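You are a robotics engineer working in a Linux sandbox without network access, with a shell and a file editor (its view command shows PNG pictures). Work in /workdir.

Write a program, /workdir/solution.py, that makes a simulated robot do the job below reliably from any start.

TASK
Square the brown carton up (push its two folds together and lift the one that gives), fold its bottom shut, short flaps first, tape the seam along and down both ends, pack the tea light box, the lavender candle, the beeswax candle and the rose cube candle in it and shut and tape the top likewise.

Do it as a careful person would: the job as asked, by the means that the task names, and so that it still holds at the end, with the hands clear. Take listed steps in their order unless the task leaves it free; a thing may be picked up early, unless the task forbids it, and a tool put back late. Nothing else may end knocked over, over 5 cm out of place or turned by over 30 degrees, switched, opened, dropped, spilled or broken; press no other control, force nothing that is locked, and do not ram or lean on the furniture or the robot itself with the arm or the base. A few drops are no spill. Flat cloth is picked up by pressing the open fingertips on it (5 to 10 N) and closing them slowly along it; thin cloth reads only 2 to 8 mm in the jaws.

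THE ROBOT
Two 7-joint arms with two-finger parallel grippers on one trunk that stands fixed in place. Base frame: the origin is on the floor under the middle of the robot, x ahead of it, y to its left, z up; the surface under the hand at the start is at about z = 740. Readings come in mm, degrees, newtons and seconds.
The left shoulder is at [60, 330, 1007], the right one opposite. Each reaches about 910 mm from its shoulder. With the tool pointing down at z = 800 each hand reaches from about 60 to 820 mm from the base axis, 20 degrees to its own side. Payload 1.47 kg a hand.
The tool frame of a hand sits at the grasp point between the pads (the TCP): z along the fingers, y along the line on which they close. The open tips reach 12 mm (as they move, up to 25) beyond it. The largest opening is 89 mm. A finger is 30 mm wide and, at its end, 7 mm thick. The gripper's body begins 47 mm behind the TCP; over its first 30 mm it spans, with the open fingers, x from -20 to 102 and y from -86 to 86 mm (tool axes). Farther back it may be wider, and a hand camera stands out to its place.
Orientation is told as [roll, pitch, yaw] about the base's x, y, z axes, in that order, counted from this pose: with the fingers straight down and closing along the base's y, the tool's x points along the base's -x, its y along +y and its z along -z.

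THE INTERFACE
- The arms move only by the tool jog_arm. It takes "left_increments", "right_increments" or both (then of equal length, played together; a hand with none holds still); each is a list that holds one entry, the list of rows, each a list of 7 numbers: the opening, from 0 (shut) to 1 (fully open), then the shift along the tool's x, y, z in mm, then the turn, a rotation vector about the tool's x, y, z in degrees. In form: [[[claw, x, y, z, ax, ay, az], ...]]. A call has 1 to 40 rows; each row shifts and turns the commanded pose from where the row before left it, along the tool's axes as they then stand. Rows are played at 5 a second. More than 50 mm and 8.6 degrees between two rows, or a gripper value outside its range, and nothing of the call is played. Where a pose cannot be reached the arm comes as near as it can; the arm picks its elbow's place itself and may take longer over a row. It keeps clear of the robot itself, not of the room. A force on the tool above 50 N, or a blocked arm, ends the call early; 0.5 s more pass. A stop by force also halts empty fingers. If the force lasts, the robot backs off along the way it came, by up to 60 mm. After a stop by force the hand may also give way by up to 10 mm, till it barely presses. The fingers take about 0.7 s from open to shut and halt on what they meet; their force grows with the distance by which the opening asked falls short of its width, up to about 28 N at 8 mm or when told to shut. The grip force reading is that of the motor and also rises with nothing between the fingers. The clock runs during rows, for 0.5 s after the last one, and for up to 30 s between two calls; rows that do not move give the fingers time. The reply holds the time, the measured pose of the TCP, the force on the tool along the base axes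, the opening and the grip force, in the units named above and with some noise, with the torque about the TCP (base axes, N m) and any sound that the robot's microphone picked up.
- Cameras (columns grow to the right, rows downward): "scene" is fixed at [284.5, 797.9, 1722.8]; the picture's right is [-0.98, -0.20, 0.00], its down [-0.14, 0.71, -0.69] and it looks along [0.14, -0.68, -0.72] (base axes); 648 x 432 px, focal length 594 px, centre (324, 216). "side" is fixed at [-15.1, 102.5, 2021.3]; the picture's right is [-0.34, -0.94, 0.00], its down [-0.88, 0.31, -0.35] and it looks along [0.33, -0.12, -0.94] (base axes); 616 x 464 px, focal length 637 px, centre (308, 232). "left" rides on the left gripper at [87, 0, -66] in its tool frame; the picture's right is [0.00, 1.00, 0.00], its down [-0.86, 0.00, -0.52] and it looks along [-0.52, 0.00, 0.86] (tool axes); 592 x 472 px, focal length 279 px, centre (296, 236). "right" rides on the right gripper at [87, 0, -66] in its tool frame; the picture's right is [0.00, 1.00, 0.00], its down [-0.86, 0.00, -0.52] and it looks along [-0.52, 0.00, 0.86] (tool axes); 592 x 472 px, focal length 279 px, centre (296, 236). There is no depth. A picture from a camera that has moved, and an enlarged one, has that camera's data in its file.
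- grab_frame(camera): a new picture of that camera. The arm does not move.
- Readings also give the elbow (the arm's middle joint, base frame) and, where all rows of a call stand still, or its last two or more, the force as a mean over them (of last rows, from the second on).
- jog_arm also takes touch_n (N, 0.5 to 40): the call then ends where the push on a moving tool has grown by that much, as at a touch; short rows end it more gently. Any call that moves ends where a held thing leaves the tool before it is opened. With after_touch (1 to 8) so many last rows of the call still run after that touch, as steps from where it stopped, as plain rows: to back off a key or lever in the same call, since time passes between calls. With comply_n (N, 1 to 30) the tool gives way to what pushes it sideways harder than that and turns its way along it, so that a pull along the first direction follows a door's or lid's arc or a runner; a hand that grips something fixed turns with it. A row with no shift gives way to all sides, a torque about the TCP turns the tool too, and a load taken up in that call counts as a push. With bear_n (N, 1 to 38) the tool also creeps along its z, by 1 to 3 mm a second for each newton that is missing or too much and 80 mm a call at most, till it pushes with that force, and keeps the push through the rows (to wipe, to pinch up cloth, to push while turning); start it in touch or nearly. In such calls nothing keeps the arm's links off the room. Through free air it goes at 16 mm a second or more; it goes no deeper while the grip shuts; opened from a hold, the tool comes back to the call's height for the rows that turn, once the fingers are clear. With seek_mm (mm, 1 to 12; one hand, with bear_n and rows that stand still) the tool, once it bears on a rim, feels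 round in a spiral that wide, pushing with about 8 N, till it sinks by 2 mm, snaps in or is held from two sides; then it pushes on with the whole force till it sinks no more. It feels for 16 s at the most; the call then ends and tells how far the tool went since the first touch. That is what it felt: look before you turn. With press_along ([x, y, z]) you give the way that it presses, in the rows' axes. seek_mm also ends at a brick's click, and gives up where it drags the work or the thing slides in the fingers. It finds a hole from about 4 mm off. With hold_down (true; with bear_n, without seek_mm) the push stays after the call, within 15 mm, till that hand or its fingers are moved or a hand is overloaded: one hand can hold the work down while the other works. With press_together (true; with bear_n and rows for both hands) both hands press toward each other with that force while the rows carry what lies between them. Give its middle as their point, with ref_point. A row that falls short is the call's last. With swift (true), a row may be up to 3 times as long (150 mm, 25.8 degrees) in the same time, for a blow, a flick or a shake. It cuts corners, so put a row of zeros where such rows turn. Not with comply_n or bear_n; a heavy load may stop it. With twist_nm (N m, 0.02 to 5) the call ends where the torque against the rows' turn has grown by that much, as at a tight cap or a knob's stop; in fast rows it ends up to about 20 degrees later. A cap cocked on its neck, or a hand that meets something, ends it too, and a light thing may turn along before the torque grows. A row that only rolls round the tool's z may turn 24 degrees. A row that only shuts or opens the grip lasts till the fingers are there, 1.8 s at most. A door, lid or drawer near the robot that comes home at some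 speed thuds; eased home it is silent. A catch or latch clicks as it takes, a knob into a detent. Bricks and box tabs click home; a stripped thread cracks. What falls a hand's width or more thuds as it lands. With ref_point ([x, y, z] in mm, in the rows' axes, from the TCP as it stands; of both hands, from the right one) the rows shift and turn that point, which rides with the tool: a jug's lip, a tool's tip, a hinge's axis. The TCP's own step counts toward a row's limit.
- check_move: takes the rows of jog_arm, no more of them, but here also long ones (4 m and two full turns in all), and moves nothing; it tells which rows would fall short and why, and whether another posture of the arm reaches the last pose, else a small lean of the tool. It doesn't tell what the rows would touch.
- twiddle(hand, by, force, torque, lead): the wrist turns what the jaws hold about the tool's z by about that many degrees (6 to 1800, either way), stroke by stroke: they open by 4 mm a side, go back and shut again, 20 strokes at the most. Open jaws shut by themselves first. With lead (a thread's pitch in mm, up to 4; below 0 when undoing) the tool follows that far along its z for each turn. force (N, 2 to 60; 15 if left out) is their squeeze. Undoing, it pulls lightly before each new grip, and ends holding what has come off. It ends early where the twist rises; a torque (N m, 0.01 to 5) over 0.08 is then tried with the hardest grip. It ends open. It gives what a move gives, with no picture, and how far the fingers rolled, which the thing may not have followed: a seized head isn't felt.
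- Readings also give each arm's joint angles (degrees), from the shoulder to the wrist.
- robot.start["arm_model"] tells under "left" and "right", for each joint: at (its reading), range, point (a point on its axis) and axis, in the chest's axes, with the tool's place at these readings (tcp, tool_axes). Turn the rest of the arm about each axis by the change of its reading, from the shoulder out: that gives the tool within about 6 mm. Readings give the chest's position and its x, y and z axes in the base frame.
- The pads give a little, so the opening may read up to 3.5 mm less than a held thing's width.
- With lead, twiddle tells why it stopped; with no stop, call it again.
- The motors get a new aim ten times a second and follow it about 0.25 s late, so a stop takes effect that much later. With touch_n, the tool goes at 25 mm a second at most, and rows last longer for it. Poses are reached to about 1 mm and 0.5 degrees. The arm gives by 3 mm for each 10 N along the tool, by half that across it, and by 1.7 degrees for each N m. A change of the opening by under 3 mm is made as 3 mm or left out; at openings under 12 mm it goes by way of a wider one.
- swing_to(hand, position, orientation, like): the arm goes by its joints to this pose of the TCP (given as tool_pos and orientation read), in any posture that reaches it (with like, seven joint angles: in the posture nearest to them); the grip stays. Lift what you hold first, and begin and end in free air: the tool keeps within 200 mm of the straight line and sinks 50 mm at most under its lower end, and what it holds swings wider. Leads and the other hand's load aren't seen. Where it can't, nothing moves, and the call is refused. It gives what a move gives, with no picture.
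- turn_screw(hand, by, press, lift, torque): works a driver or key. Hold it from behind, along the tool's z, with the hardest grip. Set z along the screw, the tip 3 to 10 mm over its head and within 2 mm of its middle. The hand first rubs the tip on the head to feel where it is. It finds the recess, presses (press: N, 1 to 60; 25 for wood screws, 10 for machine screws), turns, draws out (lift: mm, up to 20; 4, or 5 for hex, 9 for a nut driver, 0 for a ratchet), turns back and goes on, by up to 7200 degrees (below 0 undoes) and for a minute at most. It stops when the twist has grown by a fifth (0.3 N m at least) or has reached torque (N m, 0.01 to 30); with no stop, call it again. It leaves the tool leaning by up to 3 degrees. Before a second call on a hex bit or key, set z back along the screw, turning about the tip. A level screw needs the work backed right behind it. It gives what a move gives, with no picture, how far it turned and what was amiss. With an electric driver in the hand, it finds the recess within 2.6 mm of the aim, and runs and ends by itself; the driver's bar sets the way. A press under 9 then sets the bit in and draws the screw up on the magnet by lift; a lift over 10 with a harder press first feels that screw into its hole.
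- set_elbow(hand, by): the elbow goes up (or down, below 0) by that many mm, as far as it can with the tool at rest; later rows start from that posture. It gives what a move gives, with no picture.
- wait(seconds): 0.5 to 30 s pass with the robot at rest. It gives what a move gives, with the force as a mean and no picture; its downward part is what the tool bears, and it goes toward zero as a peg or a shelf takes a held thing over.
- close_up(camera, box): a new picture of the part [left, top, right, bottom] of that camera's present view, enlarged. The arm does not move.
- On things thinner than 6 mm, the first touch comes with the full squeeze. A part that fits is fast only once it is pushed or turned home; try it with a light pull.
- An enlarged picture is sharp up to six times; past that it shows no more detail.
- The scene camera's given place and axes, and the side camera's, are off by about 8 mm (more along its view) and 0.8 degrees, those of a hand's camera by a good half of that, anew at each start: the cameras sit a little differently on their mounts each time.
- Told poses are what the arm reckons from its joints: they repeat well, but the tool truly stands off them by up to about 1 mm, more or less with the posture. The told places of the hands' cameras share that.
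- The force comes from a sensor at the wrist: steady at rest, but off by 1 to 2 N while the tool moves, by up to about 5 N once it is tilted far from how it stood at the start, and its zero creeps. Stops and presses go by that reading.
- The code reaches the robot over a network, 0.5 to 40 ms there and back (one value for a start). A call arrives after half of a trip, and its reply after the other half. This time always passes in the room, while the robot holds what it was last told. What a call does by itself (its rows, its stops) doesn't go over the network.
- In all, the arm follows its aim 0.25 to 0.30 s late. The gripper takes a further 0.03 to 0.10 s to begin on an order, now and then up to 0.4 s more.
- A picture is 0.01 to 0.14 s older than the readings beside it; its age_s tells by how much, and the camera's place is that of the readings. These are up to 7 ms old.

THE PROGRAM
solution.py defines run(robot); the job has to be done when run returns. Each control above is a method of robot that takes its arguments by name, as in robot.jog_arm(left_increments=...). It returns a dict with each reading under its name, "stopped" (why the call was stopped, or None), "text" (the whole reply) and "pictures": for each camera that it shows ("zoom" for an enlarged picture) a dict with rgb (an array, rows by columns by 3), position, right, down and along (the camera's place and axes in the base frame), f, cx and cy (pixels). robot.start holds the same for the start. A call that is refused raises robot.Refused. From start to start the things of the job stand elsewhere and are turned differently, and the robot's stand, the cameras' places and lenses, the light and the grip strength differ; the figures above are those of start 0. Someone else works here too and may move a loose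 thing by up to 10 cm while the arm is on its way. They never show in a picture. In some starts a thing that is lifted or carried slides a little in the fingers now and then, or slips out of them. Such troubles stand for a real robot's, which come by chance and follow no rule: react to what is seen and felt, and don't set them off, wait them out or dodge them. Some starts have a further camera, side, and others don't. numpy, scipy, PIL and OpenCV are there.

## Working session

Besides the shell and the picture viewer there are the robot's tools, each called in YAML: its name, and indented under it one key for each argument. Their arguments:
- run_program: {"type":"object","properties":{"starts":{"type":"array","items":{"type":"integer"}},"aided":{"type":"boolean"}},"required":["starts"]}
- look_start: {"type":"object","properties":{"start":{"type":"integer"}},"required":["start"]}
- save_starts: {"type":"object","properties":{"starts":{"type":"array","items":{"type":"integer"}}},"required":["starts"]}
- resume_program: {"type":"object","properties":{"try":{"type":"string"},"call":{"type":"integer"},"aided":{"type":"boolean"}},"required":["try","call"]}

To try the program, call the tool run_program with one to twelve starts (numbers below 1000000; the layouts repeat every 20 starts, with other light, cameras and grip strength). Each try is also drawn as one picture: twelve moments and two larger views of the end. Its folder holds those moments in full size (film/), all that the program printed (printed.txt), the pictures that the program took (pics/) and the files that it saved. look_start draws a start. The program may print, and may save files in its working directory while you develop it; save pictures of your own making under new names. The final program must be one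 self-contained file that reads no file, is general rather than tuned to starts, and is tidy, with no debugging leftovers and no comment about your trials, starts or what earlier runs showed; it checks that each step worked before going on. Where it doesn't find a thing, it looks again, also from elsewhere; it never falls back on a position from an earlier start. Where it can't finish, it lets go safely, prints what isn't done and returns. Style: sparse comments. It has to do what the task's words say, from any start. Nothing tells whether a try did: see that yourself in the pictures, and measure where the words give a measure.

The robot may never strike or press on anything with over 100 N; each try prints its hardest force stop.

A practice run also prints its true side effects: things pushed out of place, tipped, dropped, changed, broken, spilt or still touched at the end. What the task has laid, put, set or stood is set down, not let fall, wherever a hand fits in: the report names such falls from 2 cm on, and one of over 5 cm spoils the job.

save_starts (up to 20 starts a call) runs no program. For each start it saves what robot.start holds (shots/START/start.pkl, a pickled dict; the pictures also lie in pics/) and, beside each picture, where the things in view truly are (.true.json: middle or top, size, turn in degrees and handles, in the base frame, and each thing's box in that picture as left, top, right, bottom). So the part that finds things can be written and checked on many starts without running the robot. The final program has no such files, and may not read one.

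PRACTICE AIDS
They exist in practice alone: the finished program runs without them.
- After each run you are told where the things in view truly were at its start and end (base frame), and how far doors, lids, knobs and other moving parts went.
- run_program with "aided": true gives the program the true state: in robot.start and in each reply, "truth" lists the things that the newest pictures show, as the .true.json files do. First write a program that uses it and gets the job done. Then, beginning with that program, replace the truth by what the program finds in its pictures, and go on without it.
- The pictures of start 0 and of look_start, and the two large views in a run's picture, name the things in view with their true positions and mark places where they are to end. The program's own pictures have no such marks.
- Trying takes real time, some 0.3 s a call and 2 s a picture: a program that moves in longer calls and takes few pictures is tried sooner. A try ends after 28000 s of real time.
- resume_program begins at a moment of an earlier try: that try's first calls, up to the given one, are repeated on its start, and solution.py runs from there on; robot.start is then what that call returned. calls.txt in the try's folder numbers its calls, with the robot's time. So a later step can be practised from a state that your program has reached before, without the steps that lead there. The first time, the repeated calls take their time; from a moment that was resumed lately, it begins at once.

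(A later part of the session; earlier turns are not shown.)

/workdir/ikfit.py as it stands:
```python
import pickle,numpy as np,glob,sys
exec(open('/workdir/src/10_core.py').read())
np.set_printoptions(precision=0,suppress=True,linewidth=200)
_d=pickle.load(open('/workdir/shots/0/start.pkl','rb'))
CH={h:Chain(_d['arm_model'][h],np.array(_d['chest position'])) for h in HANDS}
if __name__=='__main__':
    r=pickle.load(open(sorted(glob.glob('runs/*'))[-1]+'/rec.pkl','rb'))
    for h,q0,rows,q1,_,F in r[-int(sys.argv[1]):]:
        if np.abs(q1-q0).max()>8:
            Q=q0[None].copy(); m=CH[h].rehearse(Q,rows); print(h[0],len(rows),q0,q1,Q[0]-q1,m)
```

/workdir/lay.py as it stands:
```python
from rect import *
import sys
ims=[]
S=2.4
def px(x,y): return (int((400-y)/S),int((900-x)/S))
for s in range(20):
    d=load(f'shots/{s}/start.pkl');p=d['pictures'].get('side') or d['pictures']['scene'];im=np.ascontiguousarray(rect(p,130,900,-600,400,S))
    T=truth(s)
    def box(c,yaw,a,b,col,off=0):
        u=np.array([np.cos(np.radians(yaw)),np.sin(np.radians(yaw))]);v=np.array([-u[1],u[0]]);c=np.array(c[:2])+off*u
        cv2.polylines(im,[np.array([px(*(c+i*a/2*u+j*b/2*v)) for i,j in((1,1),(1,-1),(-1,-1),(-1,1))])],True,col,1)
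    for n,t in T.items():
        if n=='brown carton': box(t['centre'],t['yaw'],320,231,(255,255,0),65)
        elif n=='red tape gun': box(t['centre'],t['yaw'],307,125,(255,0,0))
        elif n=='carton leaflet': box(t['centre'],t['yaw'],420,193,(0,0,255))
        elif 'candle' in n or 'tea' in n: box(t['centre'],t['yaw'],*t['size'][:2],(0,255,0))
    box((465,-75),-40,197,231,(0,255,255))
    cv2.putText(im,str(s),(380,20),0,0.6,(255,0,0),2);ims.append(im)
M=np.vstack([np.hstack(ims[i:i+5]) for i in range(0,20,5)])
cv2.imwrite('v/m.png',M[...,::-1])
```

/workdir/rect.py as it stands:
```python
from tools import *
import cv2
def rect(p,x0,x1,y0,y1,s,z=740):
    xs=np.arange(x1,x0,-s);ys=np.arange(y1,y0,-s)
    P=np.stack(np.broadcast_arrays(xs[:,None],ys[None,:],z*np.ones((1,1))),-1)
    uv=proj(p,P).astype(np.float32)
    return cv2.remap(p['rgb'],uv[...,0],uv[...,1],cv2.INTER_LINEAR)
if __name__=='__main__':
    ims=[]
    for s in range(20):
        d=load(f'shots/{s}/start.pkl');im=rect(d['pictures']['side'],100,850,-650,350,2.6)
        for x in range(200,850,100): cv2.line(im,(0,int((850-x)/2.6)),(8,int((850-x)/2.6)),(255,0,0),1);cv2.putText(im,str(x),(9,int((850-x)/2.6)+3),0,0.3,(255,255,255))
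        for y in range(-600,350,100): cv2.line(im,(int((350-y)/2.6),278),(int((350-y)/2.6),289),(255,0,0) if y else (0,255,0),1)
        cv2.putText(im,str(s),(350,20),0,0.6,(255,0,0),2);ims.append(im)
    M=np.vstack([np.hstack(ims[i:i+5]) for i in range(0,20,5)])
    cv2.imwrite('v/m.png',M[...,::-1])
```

```bash
cd /workdir && cat src/10_core.py src/20_things.py
```

```text
"""Set up a flat carton, tape its bottom, pack four goods into it and tape its top."""
import re

import cv2
import numpy as np
from scipy import ndimage
from scipy.optimize import least_squares, minimize
from scipy.spatial.transform import Rotation

X, Y, Z = np.eye(3)
DOWN = np.diag([-1.0, 1.0, -1.0])
HANDS = ("left", "right")
SIDE = {"left": 1.0, "right": -1.0}
SPAN = 89.0
TABLE = 740.0
HOME = {hand: (np.array([470, 330 * SIDE[hand], TABLE + 290]), np.diag([1.0, -1.0, -1.0])) for hand in HANDS}


class Trouble(Exception):
    """A step did not work out."""


# ---------------------------------------------------------------- geometry

def vec(*values):
    return np.array(values, float)


def unit(v):
    return np.asarray(v, float) / np.linalg.norm(v)


def sin(degrees):
    return np.sin(np.radians(degrees))


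def cos(degrees):
    return np.cos(np.radians(degrees))


def heading(v):
    return float(np.degrees(np.arctan2(v[1], v[0])))


def wrap(degrees, period=360.0):
    return (degrees + period / 2) % period - period / 2


def turn(axis, degrees):
    x, y, z = unit(axis)
    k = np.array([[0, -z, y], [z, 0, -x], [-y, x, 0]])
    return np.eye(3) + sin(degrees) * k + (1 - cos(degrees)) * k @ k


def rotvec(R):
    return Rotation.from_matrix(R).as_rotvec(degrees=True)


def from_rotvec(v):
    return Rotation.from_rotvec(v, degrees=True).as_matrix()


def tool_axes(z, x):
    z = unit(z)
    x = unit(x - z * (z @ x))
    return np.column_stack([x, np.cross(z, x), z])


def leaning(x, toward, tilt):
    """Tool axes of a hand that points down, its wrist leaning toward a level direction."""
    return tool_axes(-Z * cos(tilt) - toward * sin(tilt), x)


def level(degrees):
    return vec(cos(degrees), sin(degrees), 0)


def tip(opening):
    """How far the fingertips reach beyond the TCP."""
    return np.sqrt(55 ** 2 - (opening / 2 - 9) ** 2) - 30


def against(point, normal, R, opening):
    """Pose and opening that set the fingertips on a surface."""
    stand_off = 15 * abs(normal @ R[:, 0]) + (opening / 2 + 7) * abs(normal @ R[:, 1])
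    return point + normal * stand_off - R[:, 2] * tip(opening), R, opening


def lean_and_yaw(R):
    axis = np.cross(-Z, R[:, 2])
    lean = axis * np.degrees(np.arctan2(np.linalg.norm(axis), -R[2, 2])) / max(np.linalg.norm(axis), 1e-9)
    return lean, heading(from_rotvec(-lean) @ R[:, 0])


class Chain:
    """Kinematics of one arm, for many postures at once."""

    def __init__(self, model, chest):
        self.at = np.array(model["at"])
        self.low, self.high = np.array(model["range"], float).T
        self.low[3] = 25.0
        self.points = np.array(model["point"]) + chest
        self.axes = np.array([unit(a) for a in model["axis"]])
        self.skews = [np.cross(np.eye(3), axis) for axis in self.axes]
        self.tcp = np.array(model["tcp"]) + chest
        self.tool = Rotation.from_matrix(np.array(model["tool_axes"]).T).as_matrix()

    def forward(self, Q):
        R, t = np.tile(np.eye(3), (len(Q), 1, 1)), np.zeros((len(Q), 3))
        points, axes = [], []
        for point, axis, k, angle in zip(self.points, self.axes, self.skews, (Q - self.at).T[..., None, None]):
            points.append(R @ point + t)
            axes.append(R @ axis)
            R = R @ (np.eye(3) + sin(angle) * k + (1 - cos(angle)) * (k @ k))
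            t = points[-1] - R @ point
        return R @ self.tcp + t, R @ self.tool, np.stack(points, 1), np.stack(axes, 1)

    def solve(self, p, R, Q, steps):
        """The postures nearest to Q that reach the pose, and how much play each of them has."""
        for _ in range(steps):
            here, turned, points, axes = self.forward(Q)
            error = np.c_[(p - here) / 300, Rotation.from_matrix(R @ turned.transpose(0, 2, 1)).as_rotvec()]
            J = np.concatenate([np.cross(axes, here[:, None] - points) / 300, axes], 2)
            step = np.degrees(J @ np.linalg.solve(J.transpose(0, 2, 1) @ J + 1e-4 * np.eye(6), error[..., None]))[..., 0]
            Q = np.clip(Q + step * 25 / np.maximum(np.abs(step).max(1, keepdims=True), 25), self.low, self.high)
        shoulder, elbow, wrist = points[:, 1], points[:, 3], points[:, 5]
        play = np.c_[Q - self.low, self.high - Q, (np.linalg.norm(wrist - shoulder, axis=1) - 222) / 2,
                     (elbow[:, 2] - shoulder[:, 2] + 30) / 4, (wrist[:, 2] - TABLE - 100) / 2].min(1)
        return Q, np.where(np.linalg.norm(error, axis=1) < 5e-3, play, -50.0)

    def postures(self, p, R):
        seeds = np.random.default_rng(0).uniform(self.low, self.high, (160, 7)) * vec(0.7, 0.4, 0.7, 1, 0.4, 0.5, 0.5)
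        Q, play = self.solve(p, R, seeds, 35)
        return Q[play > 10]

    def rehearse(self, Q, rows):
        """The least play along these rows, from each posture."""
        least = np.full(len(Q), 30.0)
        for p, R, _ in rows:
            live = np.flatnonzero(least > -20)
            if len(live):
                after, play = self.solve(p, R, Q[live], 3)
                least[live] = np.min([least[live], play, 60 - 2 * np.abs(after - Q[live]).max(1)], 0)
                Q[live] = after
        return least


# ---------------------------------------------------------------- motion

class Path:
    """Rows for one hand, as absolute poses and openings."""

    def __init__(self, hand, p, R, grip):
        self.hand, self.p, self.R, self.grip = hand, p, R, grip
        self.rows = []

    def row(self, p=None, R=None, opening=None):
        self.p = self.p if p is None else np.array(p, float)
        self.R = self.R if R is None else R
        self.grip = self.grip if opening is None else float(np.clip(opening / SPAN, 0, 1))
        self.rows.append((self.p, self.R, self.grip))
        return self

    def count(self, p, R, speed):
        angle = np.linalg.norm(rotvec(self.R.T @ R))
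        return int(max(1, np.ceil(5 * np.linalg.norm(p - self.p) / speed), np.ceil(angle / 8)))

    def to(self, p=None, R=None, opening=None, speed=200.0, rows=None):
        p0, R0 = self.p, self.R
        p = p0 if p is None else np.array(p, float)
        R = R0 if R is None else R
        n = max(rows or 1, self.count(p, R, speed))
        v = rotvec(R0.T @ R)
        for f in np.arange(1, n + 1) / n:
            self.row(p0 + f * (p - p0), R0 @ from_rotvec(f * v), opening)
        return self

    def by(self, shift, **options):
        return self.to(self.p + shift, **options)

    def over(self, p, R, opening=None, floor=None, speed=220.0):
        """Travel no lower than floor(pose), turning the way that keeps the wrist off its stop."""
        p0, shoulder = self.p, vec(60, 330 * SIDE[self.hand], 0)
        (lean0, yaw0), (lean1, yaw1) = lean_and_yaw(self.R), lean_and_yaw(R)
        yaw0, yaw1 = (heading(q - shoulder) + wrap(yaw - heading(q - shoulder)) for q, yaw in ((p0, yaw0), (p, yaw1)))
        angle = abs(yaw1 - yaw0) + np.linalg.norm(lean1 - lean0)
        n = int(max(5 * np.linalg.norm(p - p0) / speed, angle / 8)) + 1
        for f in np.linspace(0, 1, n + 1):
            q = p0 + f * (p - p0)
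            axes = from_rotvec(lean0 + f * (lean1 - lean0)) @ tool_axes(-Z, level(yaw0 + f * (yaw1 - yaw0)))
            q[2] = max(q[2], floor(q, axes))
            self.to(q, axes, opening if f else None, speed)
        return self.to(p, speed=speed)

    def rest(self, rows, opening=None):
        for _ in range(rows):
            self.row(opening=opening)
        return self


class Body:
    """The robot, with the poses last commanded to its hands."""

    def __init__(self, robot, model):
        self.robot = robot
        self.last = robot.start
        chest = np.array(self.last["chest position"])
        self.chain = {h: Chain(model[h], chest) for h in HANDS}
        self.at_home = {h: self.chain[h].postures(*HOME[h]) for h in HANDS}
        self.zero = {h: np.zeros(3) for h in HANDS}
        self.aim = {h: self.pose(h) for h in HANDS}
        self.grip = {h: min(1.0, self.opening(h) / SPAN) for h in HANDS}

    def pose(self, hand):
        R = Rotation.from_euler("xyz", self.last[hand + "_orientation"], degrees=True).as_matrix()
        return np.array(self.last[hand + "_tool_pos"]), R @ DOWN

    def force(self, hand):
        return np.array(self.last[hand + "_wrist_force"]) - self.zero[hand]

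    def opening(self, hand):
        return self.last[hand + "_opening"]

    def joints(self, hand):
        return np.array(self.last[hand + "_joint angles"])

    def wait(self, seconds=0.5):
        self.last = self.robot.wait(seconds=seconds)

    def tare(self, *hands):
        """With these hands in free air: zero their force readings and take up their poses."""
        self.wait()
        for hand in hands:
            self.zero[hand] = np.array(self.last[hand + "_wrist_force"])
            self.aim[hand] = self.pose(hand)

    def unloaded(self, hand):
        p, R = self.pose(hand)
        return p - vec(0.5, 0.7, 0.4) * self.force(hand), R

    def path(self, hand):
        return Path(hand, *self.aim[hand], self.grip[hand])

    def play(self, *paths, **options):
        """Play paths together; returns why they were cut short, or None."""
        total = max(len(path.rows) for path in paths)
        for path in paths:
            path.rest(total - len(path.rows))
        self.played = 0
        while self.played < total:
            increments = {}
            for path in paths:
                (p0, R0), rows = self.aim[path.hand], []
                for p, R, grip in path.rows[self.played:self.played + 40]:
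                    rows.append([float(v) for v in (grip, *(R0.T @ (p - p0)), *rotvec(R0.T @ R))])
                    p0, R0, self.grip[path.hand] = p, R, grip
                self.aim[path.hand] = p0, R0
                increments[path.hand + "_increments"] = [rows]
            self.last = self.robot.jog_arm(**increments, **options)
            stopped = self.last["stopped"]
            row = re.search(r"row (\d+)", stopped or "")
            self.played += int(row.group(1)) if row else len(rows)
            if not stopped and any(self.astray(path.hand) for path in paths):
                self.wait()
                if any(self.astray(path.hand) for path in paths):
                    stopped = "fell short"
            if stopped:
                self.wait()
                for hand in HANDS:
                    if hand + "_increments" in increments or hand + " hand" in stopped:
                        self.aim[hand] = self.unloaded(hand)
                return stopped
        return None

    def push(self, *paths):
        """Like play, for hands that grip nothing: a contact that ends is no reason to stop."""
        while True:
            stopped = self.play(*paths)
            if not stopped or "left the tool" not in stopped:
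                return stopped
            done = min(self.played, len(paths[0].rows) - 1)
            for path in paths:
                p, R, grip = path.rows[done]
                path.rows = self.path(path.hand).to(p, R, grip * SPAN, rows=3).rows + path.rows[done + 1:]

    def astray(self, hand):
        (p, R), (p0, R0) = self.unloaded(hand), self.aim[hand]
        return np.linalg.norm(p - p0) > 5 + 0.5 * np.linalg.norm(self.force(hand)) or np.linalg.norm(rotvec(R0.T @ R)) > 4 + 0.2 * np.linalg.norm(self.force(hand))

    def swing(self, hand, p, R, postures):
        """Go by the joints to a pose, in the first of these postures that the robot accepts."""
        angles = Rotation.from_matrix(R @ DOWN).as_euler("xyz", degrees=True)
        for like in postures[:8]:
            if np.abs(like - self.joints(hand)).max() < 3:
                return
            try:
                self.last = self.robot.swing_to(hand=hand, position=[float(v) for v in p],
                                                orientation=angles.tolist(), like=like.tolist())
            except self.robot.Refused:
                continue
            self.tare(hand)
            return
        raise Trouble(f"the {hand} arm cannot change its posture")

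    def ease(self, path):
        """How much play the arm can have along a path from home, and the postures to begin in, best first."""
        now = self.joints(path.hand)
        Q = np.vstack([now, self.at_home[path.hand]])
        play = self.chain[path.hand].rehearse(Q.copy(), path.rows)
        order = np.argsort(np.abs(Q - now).max(1) / 40 + np.abs(Q[:, [0, 2, 4]]).max(1) / 30 - play)
        return play[order[0]], Q[order]

    def limber(self, *paths):
        """Choose the path that the arm follows best and take the posture for it; returns its index."""
        options = [self.ease(path) for path in paths]
        best = int(np.argmax([play for play, _ in options]))
        note(self, f"limber {paths[0].hand} {[int(play) for play, _ in options]} {options[best][1][0].round()}", False)
        if options[best][0] < 0:
            raise Trouble(f"out of the {paths[best].hand} arm's reach")
        self.swing(paths[best].hand, *HOME[paths[best].hand], options[best][1])
        return best

    def unwind(self, hand):
        Q = self.at_home[hand]
        self.swing(hand, *HOME[hand], Q[np.argsort(np.abs(Q[:, [0, 2, 4]]).max(1))])


# ---------------------------------------------------------------- things

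CARD, LONG, SHORT, DEEP, FLAP = 3.5, 95.0, 65.0, 50.75, 65.3
SIZES = {"tea": (82, 42, 36), "lavender": (58, 58, 40), "beeswax": (50, 50, 35), "rose": (44, 44, 36),
         "gun": (307, 125, 58), "flat": (320, 232, 12), "lying": (197, 232, 137), "standing": (197, 137, 232)}
GUN_ORIGIN, ROLLER = vec(-93.3, -16.8, 29), vec(235, -30, 0)
GUN_GRIP = vec(48, 0, 0), tool_axes(vec(sin(30), 0, -cos(30)), X)
HAND_BALLS = np.array([(0, 35, 8, 18), (0, -35, 8, 18), (0, 62, -55, 26), (0, -62, -55, 26), (91, 0, -84, 24),
                       (-38, 0, -100, 30), (0, 0, -130, 52), (0, 0, -230, 48)], float)


class Thing:
    """A cuboid on the table."""

    def __init__(self, kind, p, yaw):
        self.kind, self.size = kind, vec(*SIZES[kind])
        self.p, self.yaw = vec(p[0], p[1], TABLE), float(yaw)
        self.u, self.v = level(yaw), level(yaw + 90)

    def at(self, u, v, z=0.0):
        return self.p + self.u * u + self.v * v + Z * z

    def local(self, points):
        return (points - self.p) @ np.column_stack([self.u, self.v, Z])

    def gap(self, points):
        """Level distance of points from the footprint."""
        return np.linalg.norm(np.maximum(np.abs(self.local(points)) - self.size / 2, 0)[..., :2], axis=-1)
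```

```bash
cd /workdir && cat src/30_job.py src/80_dev.py src/m1.py
```

```text
# ---------------------------------------------------------------- the job

class Job:
    def __init__(self, body, eyes):
        self.body, self.eyes = body, eyes
        self.things = eyes.things

    def floor(self, p, R):
        """Lowest safe height of a travelling TCP."""
        balls, radii = HAND_BALLS[:, :3] @ R.T, HAND_BALLS[:, 3]
        carton = self.things["carton"]
        heights = carton.size[2] - 8 * np.maximum(carton.gap(p + balls) - radii - 10, 0)
        return TABLE + np.max(np.maximum(heights, 60) + radii + 15 - balls[:, 2])

    def move(self, *paths, **options):
        stopped = self.body.play(*paths, **options)
        if stopped:
            raise Trouble(stopped)

    def push(self, *paths):
        stopped = self.body.push(*paths)
        if stopped:
            raise Trouble(stopped)

    def travel(self, hand, p, R, opening=None):
        return self.body.path(hand).over(p, R, opening, self.floor)

    def both(self, *stages, speed=60.0):
        """Move both hands in step through stages, each a function of the hand."""
        paths = [self.body.path(hand) for hand in HANDS]
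        for stage in stages:
            goals = [stage(hand) for hand in HANDS]
            rows = max(path.count(*goal[:2], speed) for path, goal in zip(paths, goals))
            for path, goal in zip(paths, goals):
                path.to(*goal, speed=speed, rows=rows)
        self.push(*[path.rest(2) for path in paths])

    def tour(self, hand, *poses):
        """A path from home through these poses and back."""
        path = self.travel(hand, *poses[0])
        for pose in poses[1:]:
            path.to(*pose)
        return path.over(*HOME[hand], floor=self.floor)

    def gather(self, *stages):
        """Ready both arms for these stages and bring them to the first one."""
        self.park(*HANDS)
        for hand in HANDS:
            self.body.limber(self.tour(hand, *[stage(hand) for stage in stages]))
        self.push(*[self.travel(hand, *stages[0](hand)).rest(2) for hand in HANDS])
        self.body.tare(*HANDS)

    def park(self, *hands):
        away = [hand for hand in hands if np.linalg.norm(self.body.aim[hand][0] - HOME[hand][0]) > 5]
        if away:
            self.push(*[self.travel(hand, *HOME[hand]).rest(1) for hand in away])

    def feel_table(self, hand):
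        """Lower the fingertips onto the table; returns the height that it reads for them."""
        body = self.body
        start = body.aim[hand][0]
        if not body.play(body.path(hand).by(-Z * 14, speed=5), touch_n=2.0):
            raise Trouble("the table is not felt")
        p, R = body.pose(hand)
        low = p[2] - against(np.zeros(3), Z, R, body.opening(hand))[0][2]
        self.push(body.path(hand).to(start, speed=30).rest(1))
        body.tare(hand)
        return low

    # ------------------------------------------------------------ squaring

    def square(self, key=0.0):
        body, flat = self.body, self.things["carton"]
        u = flat.u
        fold = flat.p - u * (LONG + SHORT)

        def slide(angle):
            return u * np.interp(angle, [30, 80], [0, 65])

        def stop(angle):
            tilt = np.clip(angle - 48, 5, 50)
            R = leaning(flat.v, -u, tilt)
            point = fold + slide(angle) - u * CARD * sin(angle) + Z * (1.2 + 14 * sin(tilt))
            return point - 7 * (u * cos(tilt) + Z * sin(tilt)) - R[:, 2] * tip(0), R, 0.0

        def lifter(angle):
            R = leaning(u, u, 6)
            hinge = fold + slide(angle) + u * 2 * LONG + Z * (CARD + 0.6)
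            return hinge + 2 * SHORT * (u * cos(angle) + Z * sin(angle)) - R @ vec(-15, 0, tip(60)), R, 60.0

        marks = {"left": stop, "right": lifter}

        def beside(gap, rise):
            def stage(hand):
                p, R, opening = marks[hand](2)
                return p - u * SIDE[hand] * gap + Z * rise[hand], R, opening
            return stage

        self.gather(beside(7, {"left": 70, "right": 70}), *[lambda hand, a=a: marks[hand](a) for a in (2, 50, 97)])
        self.both(beside(7, {"left": 5, "right": 1}))
        body.tare(*HANDS)
        rise = {hand: self.feel_table(hand) - TABLE for hand in HANDS}
        rise["right"] += key
        self.both(beside(7, rise), beside(-4, rise), speed=15)
        note(body, f"folds {rise}")

        def lag(hand, angle):
            return body.pose(hand)[0] - marks[hand](angle)[0]

        if abs((lag("right", 2) - lag("left", 2)) @ u) > 5:
            raise Trouble("the folds are not felt")
        fold = fold + u * (lag("left", 2) @ u)

        def swing(start, end, force, hands=HANDS):
            """Lead the lifted fold round its hinge, keeping a thrust along the rising wall."""
            along = u * cos(start) + Z * sin(start)
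            extra = (force - body.force("right") @ along) * np.interp(start, [20, 80], [0.55, 0.35])
            extra = {"left": u * extra * cos(start), "right": -along * extra}
            paths = [body.path(hand) for hand in hands]
            for path in paths:
                ahead = path.p - marks[path.hand](start)[0]
                ahead = turn(flat.v, start - end) @ ahead if path.hand == "right" else ahead * max(cos(end), 0.2) / max(cos(start), 0.2), ahead
                for f in np.linspace(0.2, 1, 5):
                    p, R, _ = marks[path.hand](start + f * (end - start))
                    path.row(p + f * (ahead[0] + extra[path.hand]) + (1 - f) * ahead[1], R)
            self.push(*[path.rest(2) for path in paths])
            note(body, f"sq {end:.0f} Fr={body.force('right') @ (u * cos(end) + Z * sin(end)):.1f} du={(lag('right', end) - lag('left', end)) @ u:.1f} dz={lag('right', end)[2]:.1f}")

        for step in ((2, 2, 22), (2, 8, 22), (8, 14, 18), (14, 22, 13), (22, 30, 10)):
            swing(*step)
        for angle in range(30, 70, 10):
            swing(angle, angle + 10, 10)
        for step in ((70, 80, 12), (80, 90, 12), (90, 97, 12), (97, 97, 12)):
            swing(*step)
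        self.push(body.path("left").by(-u * 12, speed=10).by(-u * 110 + Z * 90))
        note(body, "left away")
        for step in ((97, 104, 9), (104, 111, 7), (111, 118, 5), (118, 125, 4), (125, 133, 4)):
            swing(*step, ["right"])
        last = 133
        body.wait(10)
        path = body.path("right")
        ahead = path.p - lifter(last)[0]
        for back in range(1, 44, 1):
            path.row(lifter(last - back)[0] + ahead + Z * back / 10)
        self.push(path.by(Z * 50))
        note(body, "squared")
        self.things["carton"] = Thing("lying", fold + slide(90) + u * (LONG - 15), flat.yaw)

    # ------------------------------------------------------------ handling the box with both hands

    def handle(self, goal, heights, pitches):
        """Take the box between its end walls, turn it about its length and set it down at the goal."""
        body, box = self.body, self.things["carton"]
        opening = 60.0

        def hold(f, height, gap):
            u = level(box.yaw + f * (goal.yaw - box.yaw))
            middle = box.p + f * (goal.p - box.p) + Z * height
            pitch = turn(u, pitches[0] + f * (pitches[1] - pitches[0]))

            def stage(hand):
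                out, tilt = -u * SIDE[hand], 22
                point = middle + out * (LONG + CARD + gap) - pitch @ Z * 15 * sin(tilt)
                return against(point, out, pitch @ leaning(out, out, tilt), opening)
            return stage

        top = 150.0 if pitches[0] != pitches[1] else heights[0] + 70
        steps = int(max(abs(pitches[1] - pitches[0]) / 5, abs(goal.yaw - box.yaw) / 4, 2))

        def carry(gap):
            return [hold(f, top, gap) for f in np.linspace(0, 1, steps + 1)] + [hold(1, heights[1] + 12, gap)]

        self.gather(hold(0, heights[0] + 20, 30), hold(0, heights[0], 0), *carry(0), hold(1, heights[1] + 20, 30))
        self.both(hold(0, heights[0], 18), speed=100)
        gap = -1.5
        for _ in range(4):
            self.both(hold(0, heights[0], gap), speed=25)
            squeeze = (body.force("right") - body.force("left")) @ box.u / 2
            note(body, f"squeeze {gap:.1f} {squeeze:.1f}")
            if squeeze > 5:
                break
            gap -= min(2.5, 0.45 * (7 - squeeze))
        else:
            raise Trouble("the carton is not felt between the hands")
        self.both(*carry(gap), speed=80)
        note(body, "turned")
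        self.both(hold(1, heights[1] - 0.5, gap), speed=20)
        note(body, "down")
        self.both(hold(1, heights[1], 3), speed=10)
        self.both(hold(1, heights[1], 18), hold(1, heights[1] + 20, 30))
        self.things["carton"] = goal
        note(body, "free")

    # ------------------------------------------------------------ flaps

    def fold_short(self, rim):
        box = self.things["carton"]

        def press(angle, gap=0.0):
            def stage(hand):
                out = -box.u * SIDE[hand]
                normal = out * cos(angle) + Z * sin(angle)
                lever = np.interp(angle, [0, 30, 68, 100], [50, 42, 38, 44])
                point = box.p + out * LONG + Z * (rim - 4) + lever * (Z * cos(angle) - out * sin(angle))
                return against(point + normal * (CARD + gap), normal, leaning(out, out, 22), 0.0)
            return stage

        self.gather(press(0, 28), press(135))
        self.both(*[press(a) for a in (0, 5, 10, 15)], speed=25)
        note(self.body, "short 15")
        self.both(*[press(a) for a in range(20, 156, 5)])
        note(self.body, "short 155")
        self.body.wait(12)
        self.both(*[press(a) for a in range(150, 60, -6)], press(60, 30))
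        note(self.body, "short free")

    def fold_long(self, rim):
        box = self.things["carton"]

        def press(angle, gap=0.0):
            def stage(hand):
                out, aside = box.v * SIDE[hand], -box.u * SIDE[hand]
                normal = out * cos(angle) + Z * sin(angle)
                lever = np.interp(angle, [0, 70], [47, 43])
                point = box.p + out * SHORT + Z * rim + lever * (Z * cos(angle) - out * sin(angle))
                R = leaning(aside, unit(2.5 * aside + out), 43)
                corner = vec(15, -7 * np.sign(out @ R[:, 1]), tip(0))
                return point + normal * (CARD + gap) - R @ corner, R, 0.0
            return stage

        self.gather(press(0, 25), press(85))
        self.both(*[press(a) for a in (0, 5, 10, 15)], speed=25)
        note(self.body, "long 15")
        self.both(*[press(a) for a in range(20, 51, 5)])
        note(self.body, "long 50")
        self.both(*[press(a) for a in range(55, 86, 5)])
        note(self.body, "long 85")
        self.body.wait(8)
        self.both(*[press(a) for a in range(80, 10, -10)], press(20, 30))
        note(self.body, "long free")

    def bear(self, hand, direction, force, give):
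        """Creep along a direction until the hand presses with that force."""
        body = self.body
        for _ in range(6):
            missing = force + body.force(hand) @ direction
            if abs(missing) < 0.12 * force:
                return
            self.push(body.path(hand).by(direction * np.clip(missing * give, -5, 5), speed=12).rest(2))
        raise Trouble("the carton does not bear the hand")

    def hold_shut(self, rim):
        body, box = self.body, self.things["carton"]
        R = leaning(box.u, -box.u, 30)

        def press(angle, gap=0.0):
            opening = min(SPAN, 2 * (SHORT - 48 * sin(angle) + CARD * cos(angle)))
            return against(box.p - box.u * 50 + Z * (rim + 48 * cos(angle) + CARD * sin(angle) + gap), Z, R, opening)

        self.park("left")
        body.limber(self.tour("left", press(30, 30), press(90)))
        self.push(self.travel("left", *press(30, 30)).rest(2))
        body.tare("left")
        path = body.path("left")
        for angle in range(30, 91, 4):
            path.to(*press(angle), speed=50)
        self.push(path.by(-Z * 3).rest(2))
        self.bear("left", -Z, 17, 0.35)
        note(body, "held")

    # ------------------------------------------------------------ taping

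    def gun_pose(self, top, along, rise, lean):
        """Pose of the right hand that puts the roller at a place on the seam's plane."""
        box = self.things["carton"]
        nose = box.u * sin(lean) - Z * cos(lean)
        axes = np.column_stack([nose, np.cross(-box.v, nose), -box.v])
        at, R = self.gun_grip
        return box.at(-along, 0, top + rise) + axes @ (at - ROLLER), axes @ R, 0.0

    def fetch_gun(self, top):
        """Take the gun up and turn it nose down; returns the way that it came."""
        body, gun = self.body, self.things["gun"]
        axes = turn(Z, gun.yaw)
        self.gun_grip = GUN_GRIP
        p, R = gun.p + axes @ (GUN_GRIP[0] + GUN_ORIGIN), axes @ GUN_GRIP[1]
        aloft = vec(np.clip(p[0], 500, 640), p[1], TABLE + 230)
        end, upright, _ = self.gun_pose(top, -190, 190 - top, -20)

        def way(sense):
            spin = rotvec(upright @ R.T)
            if np.sign(spin[2]) != sense:
                spin *= 1 - 360 / np.linalg.norm(spin)
            path = Path("right", p, R, 0.0).by(Z * 20, speed=25).by(Z * 70, speed=80).to(aloft, speed=120)
            for f in np.linspace(0, 1, 36)[1:]:
                path.to(aloft + f * (end - aloft), from_rotvec(f * spin) @ R)
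            return path

        def rehearsal(sense):
            path = self.travel("right", p + Z * 80, R).to(p)
            for row in way(sense).rows:
                path.to(*row[:2])
            for mark in ((-110, -55, -20), (-110, 12, -10), (-35, 12, 0), (-35, 12, 55), (110, 12, 55), (110, -55, 55), (160, -55, 35)):
                path.to(*self.gun_pose(top, *mark))
            return path

        self.park("right")
        sense = (1, -1)[body.limber(rehearsal(1), rehearsal(-1))]
        self.push(self.travel("right", p + Z * 80, R, 50).to(p, speed=60).rest(2))
        body.tare("right")
        self.move(body.path("right").rest(5, 0))
        note(body, f"gripped {body.opening('right')}")
        self.move(way(sense).rest(2))
        note(body, f"upright {body.opening('right')}")
        body.tare("right")
        return [(p, R, 0.0)] + way(sense).rows


# ---------------------------------------------------------------- DEV
import pickle,builtins
def print(*a,**k):
    with open('log.txt','a') as f: builtins.print(*a,file=f,**k)
from PIL import Image
np.set_printoptions(precision=1, suppress=True, linewidth=220)
_n=[0]
def save(rep,name):
    _n[0]+=1
    for c,p in rep['pictures'].items():
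        Image.fromarray(p['rgb']).save(f'd{_n[0]:02d}_{name}.png')
    pickle.dump(rep,open(f'd{_n[0]:02d}_{name}.pkl','wb'))
def _proj(p,P):
    d=np.asarray(P,float)-p['position']; z=d@p['along']
    return np.array([p['cx']+p['f']*(d@p['right'])/z,p['cy']+p['f']*(d@p['down'])/z]),z
_cams={}
def zoom(b,cam,P,size,name):
    if cam in HANDS or cam not in _cams: _cams[cam]=b.robot.grab_frame(camera=cam)['pictures'][cam]
    p=_cams[cam]
    (u,v),z=_proj(p,P); H,W=p['rgb'].shape[:2]; w=min(W,size*p['f']/z); h=w*H/W
    u=np.clip(u,w/2,W-w/2); v=np.clip(v,h/2,H-h/2)
    r=b.robot.close_up(camera=cam,box=[int(u-w/2),int(v-h/2),int(u+w/2),int(v+h/2)]); save(r,name+'_'+cam); return r
def snap(b,cam,name):
    r=b.robot.grab_frame(camera=cam); save(r,name+'_'+cam); return r
def tr(b,rep=None):
    return {t['name']:t for t in (rep or b.last).get('truth',[])}
def state(b,rep=None):
    t=tr(b,rep); s=''
    if 'brown carton' in t:
        c=t['brown carton']; s+=f"C{[int(v) for v in c['centre']]} y{c['yaw']:.0f} t{c['tilt']} "
    for n,v in sorted(t.items()):
        if n.startswith('brown carton ') and 'now' in v:
            w=n.split()[2:]
            if w[1]=='wall' or abs(v['now'])>0.6: s+=w[0][0].upper()+w[1][0]+f"={v['now']:.0f} "
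    return s
def log(b,tag,hands=HANDS):
    s=f"{b.last['time']:6.1f} {tag}: "
    for h in hands: s+=f"{h[0]} {b.pose(h)[0]} F{b.force(h)} o{b.opening(h):.1f} | "
    print(s+state(b))
_rec=[]
_play=Body.play
def _logged(self,*paths,**k):
    q0={p.hand:self.joints(p.hand) for p in paths}
    s=_play(self,*paths,**k)
    if s and 'as was asked' not in s and 'left the tool' not in s: print('   STOP',s[:110])
    if not s or s=='fell short':
        for p in paths: _rec.append((p.hand,q0[p.hand],list(p.rows),self.joints(p.hand),self.pose(p.hand),self.force(p.hand)))
    return s
Body.play=_logged
def end(b):
    pickle.dump(_rec,open('rec.pkl','wb')); b.wait(); log(b,'END')
def note(b,tag,full=True):
    if not full: return print('      '+tag)
    s=f"{b.last['time']:5.0f} {tag}: "
    for h in HANDS:
        c=b.chain[h]; q=b.joints(h); m=np.minimum(q-c.low,c.high-q)
        s+=f"{h[0]}F{b.force(h)} J{m.argmin()+1}:{m.min():.0f} "
    print(s+state(b))
class TrueEyes:
    def __init__(s,b):
        s.b=b; s.things={}; s.update()
    def update(s):
        T=tr(s.b)
        for n,k in (('tea','tea light box'),('lavender','lavender candle'),('beeswax','beeswax candle'),('rose','rose cube candle')):
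            if k in T: s.things[n]=Thing(n,T[k]['centre'],T[k]['yaw'])
        if 'red tape gun' in T:
            g=T['red tape gun']; s.things['gun']=Thing('gun',g['centre'],g['yaw'])
        if 'brown carton' in T:
            c=T['brown carton']; t=Thing('lying',c['centre'],wrap(c['yaw']+80,180)-80)
            if T.get('brown carton left wall',{'now':0})['now']<10 and c['centre'][2]<745: t=Thing('flat',t.at(65,0),t.yaw)
            elif c['centre'][2]>760:
                t=Thing('standing',t.at(0,66.75*np.sign(cos(c['yaw']-t.yaw))*(1 if c['centre'][2]>820 else -1)),t.yaw)
            s.things['carton']=t
def run(robot):
    b=Body(robot,MODEL); j=Job(b,TrueEyes(b))
    try:
        test(b,j)
    except Exception as e:
        import traceback; print('TROUBLE',repr(e),[(f.name,f.lineno) for f in traceback.extract_tb(e.__traceback__)])
    end(b)
def gun_true(b):
    g=tr(b).get('red tape gun')
    if not g: return 'unseen'
    p,R=b.pose('right'); G=R@GUN_GRIP[1].T
    return f"{G.T@(vec(*g['centre'])-p)+GUN_GRIP[0]} {[G.T@(vec(*h)-p)+GUN_GRIP[0] for h in g.get('handles',[])]}"
def test(b,j):
    j.things['carton']=box=Thing('standing',(480.3,-99.3),-65.8); box.size[2]=171; top=170.2
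    b.grip['right']=0; b.tare('right'); b.aim['left']=(b.aim['left'][0]-Z*5,b.aim['left'][1])
    T=turn(Y,-3.9); j.gun_grip=(T@(GUN_GRIP[0]-vec(2.5,0,3.7)),T@GUN_GRIP[1])
    def go(*marks,speed=30):
        path=b.path('right')
        for m in marks: path.to(*j.gun_pose(top,*m),speed=speed)
        j.move(path.rest(2)); tell(marks[-1])
    def tell(m):
        p,R=b.pose('right'); P=box.local(p+R@j.gun_grip[1].T@(ROLLER-j.gun_grip[0])); F=b.force('right')
        note(b,f"{np.array(m)} at {-P[0]:.1f} {P[2]-top:.1f} v{P[1]:.1f} F {-F@box.u:.1f} {F[2]:.1f} o{b.opening('right')} {b.last.get('heard','')}")
    go((-135,-55,-20),speed=80); go((-104,-55,-20)); go((-104,-10,-20))
    go(*[(-94-12*cos(a),-4+12*sin(a),-20+a/9) for a in range(0,91,15)],speed=15)
    go((-35,8,0))
    j.push(b.path('left').by(Z*15,speed=20).by(Z*50-box.u*50)); b.tare('left'); j.park('left'); tell([0])
    go(*[(-35,8,a) for a in range(5,56,5)],speed=100)
    R=leaning(box.v,box.v,30); hold=lambda gap: against(box.at(-25,50,top+gap),Z,R,60)
    b.limber(j.tour('left',hold(30),hold(0)))
    j.push(j.travel('left',hold(40)[0]-box.u*120+box.v*30,R,60).to(*hold(20)).rest(2)); b.tare('left')
    j.push(b.path('left').to(*hold(-3),speed=20).rest(2)); j.bear('left',-Z,14,0.35); tell([0])
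    snap(b,'side','hold2')
    go((90,8,55))
    go(*[(94+12*sin(a),-4+12*cos(a),55) for a in range(0,91,15)],speed=15)
    go((105,-15,55)); go((105,-60,55)); snap(b,'side','down')
    for a in (50,45,41,37,33): go((105,-60,a))
    snap(b,'side','cut')
    go((125,-60,40)); go((150,-60,40)); snap(b,'side','away'); go((190,-60,40)); go((230,-40,40))
    zoom(b,'side',box.at(-98,0,130),300,'end')
```

```bash
cd /workdir && cat scan6.py && cat tools.py && python3 lay.py && ls v | head -30
```

```text
from ikfit import *
from multiprocessing import Pool
c=CH['right']
def sig(Q):
    here,_,points,axes=c.forward(Q); J=np.concatenate([np.cross(axes,here[:,None]-points)/300,axes],2)
    return np.linalg.svd(J,compute_uv=False)[:,-1]
def gp(x,y,yaw,top,s,t,a,z,be):
    u,v=level(yaw),level(yaw+90); n=u*sin(be)-Z*cos(be); G=np.column_stack([n,np.cross(-v,n),-v])
    return vec(x,y,740+top+z)-u*a+G@vec(48-235,30,0),G@tool_axes(vec(sin(t),0,-cos(t)),s*X)
def tape(x,y,yaw,top,s,t,b0=-15):
    P=Path('right',*gp(x,y,yaw,top,s,t,-160,-55,b0),0)
    for m in ((-110,-55,b0),(-110,12,b0),(-35,12,0),(-35,12,50),(110,12,50),(110,-60,50),(110,-60,35),(150,-60,40)): P.to(*gp(x,y,yaw,top,s,t,*m))
    Q0=c.postures(*P.rows[0][:2])
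    if not len(Q0): return -9,0,None
    Q=Q0.copy(); m=np.full(len(Q),30.); sg=np.ones(len(Q))
    for r in P.rows: m=np.minimum(m,c.rehearse(Q,[r])); sg=np.minimum(sg,sig(Q))
    i=np.argmax(np.minimum(m,sg*150)); return m[i],sg[i]*100,(Q0[i],Q[i])
def job(a):
    return ' '.join('%3d/%2d'%tape(*a[:3],top,*a[3:])[:2] for top in (170,108))
if __name__=='__main__':
    print(sig(np.array([[10,-17,3,120,-159,-22,-27.],[51.5,-31.4,0.3,140.6,-65.1,64,-93.2],[0,-13,0,120,0,73,0]]))*100)
    with Pool() as P:
        for s,t in ((1,30),(1,40),(-1,18)):
            for yaw in (-50,-65,-80,-90,-100):
                print(s,t,yaw,' |'.join(P.map(job,[(x,y,yaw,s,t) for x,y in ((470,-60),(470,-170),(510,0),(510,-80),(510,-170),(550,-80))])))
import pickle,numpy as np,json,glob
np.set_printoptions(precision=1,suppress=True,linewidth=200)
def load(f):
    d=pickle.load(open(f,'rb')); return d
def pic(f):
    d=load(f); return list(d['pictures'].values())[0]
def ray(p,u,v):
    return p['along']+p['right']*(u-p['cx'])/p['f']+p['down']*(v-p['cy'])/p['f']
def onz(p,u,v,z):
    r=ray(p,u,v); return p['position']+r*(z-p['position'][2])/r[2]
def proj(p,X):
    d=np.asarray(X,float)-p['position']; z=d@p['along']
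    return np.stack([p['cx']+p['f']*(d@p['right'])/z,p['cy']+p['f']*(d@p['down'])/z],-1)
def truth(s):
    th={}
    for f in glob.glob(f'/workdir/shots/{s}/pics/*.true.json'):
        for t in json.load(open(f))['things']: th[t['name']]=t
    return th
m.png
scene_0.png
scene_12.png
scene_18.png
scene_6.png
side_0.png
side_12.png
side_18.png
side_6.png
```

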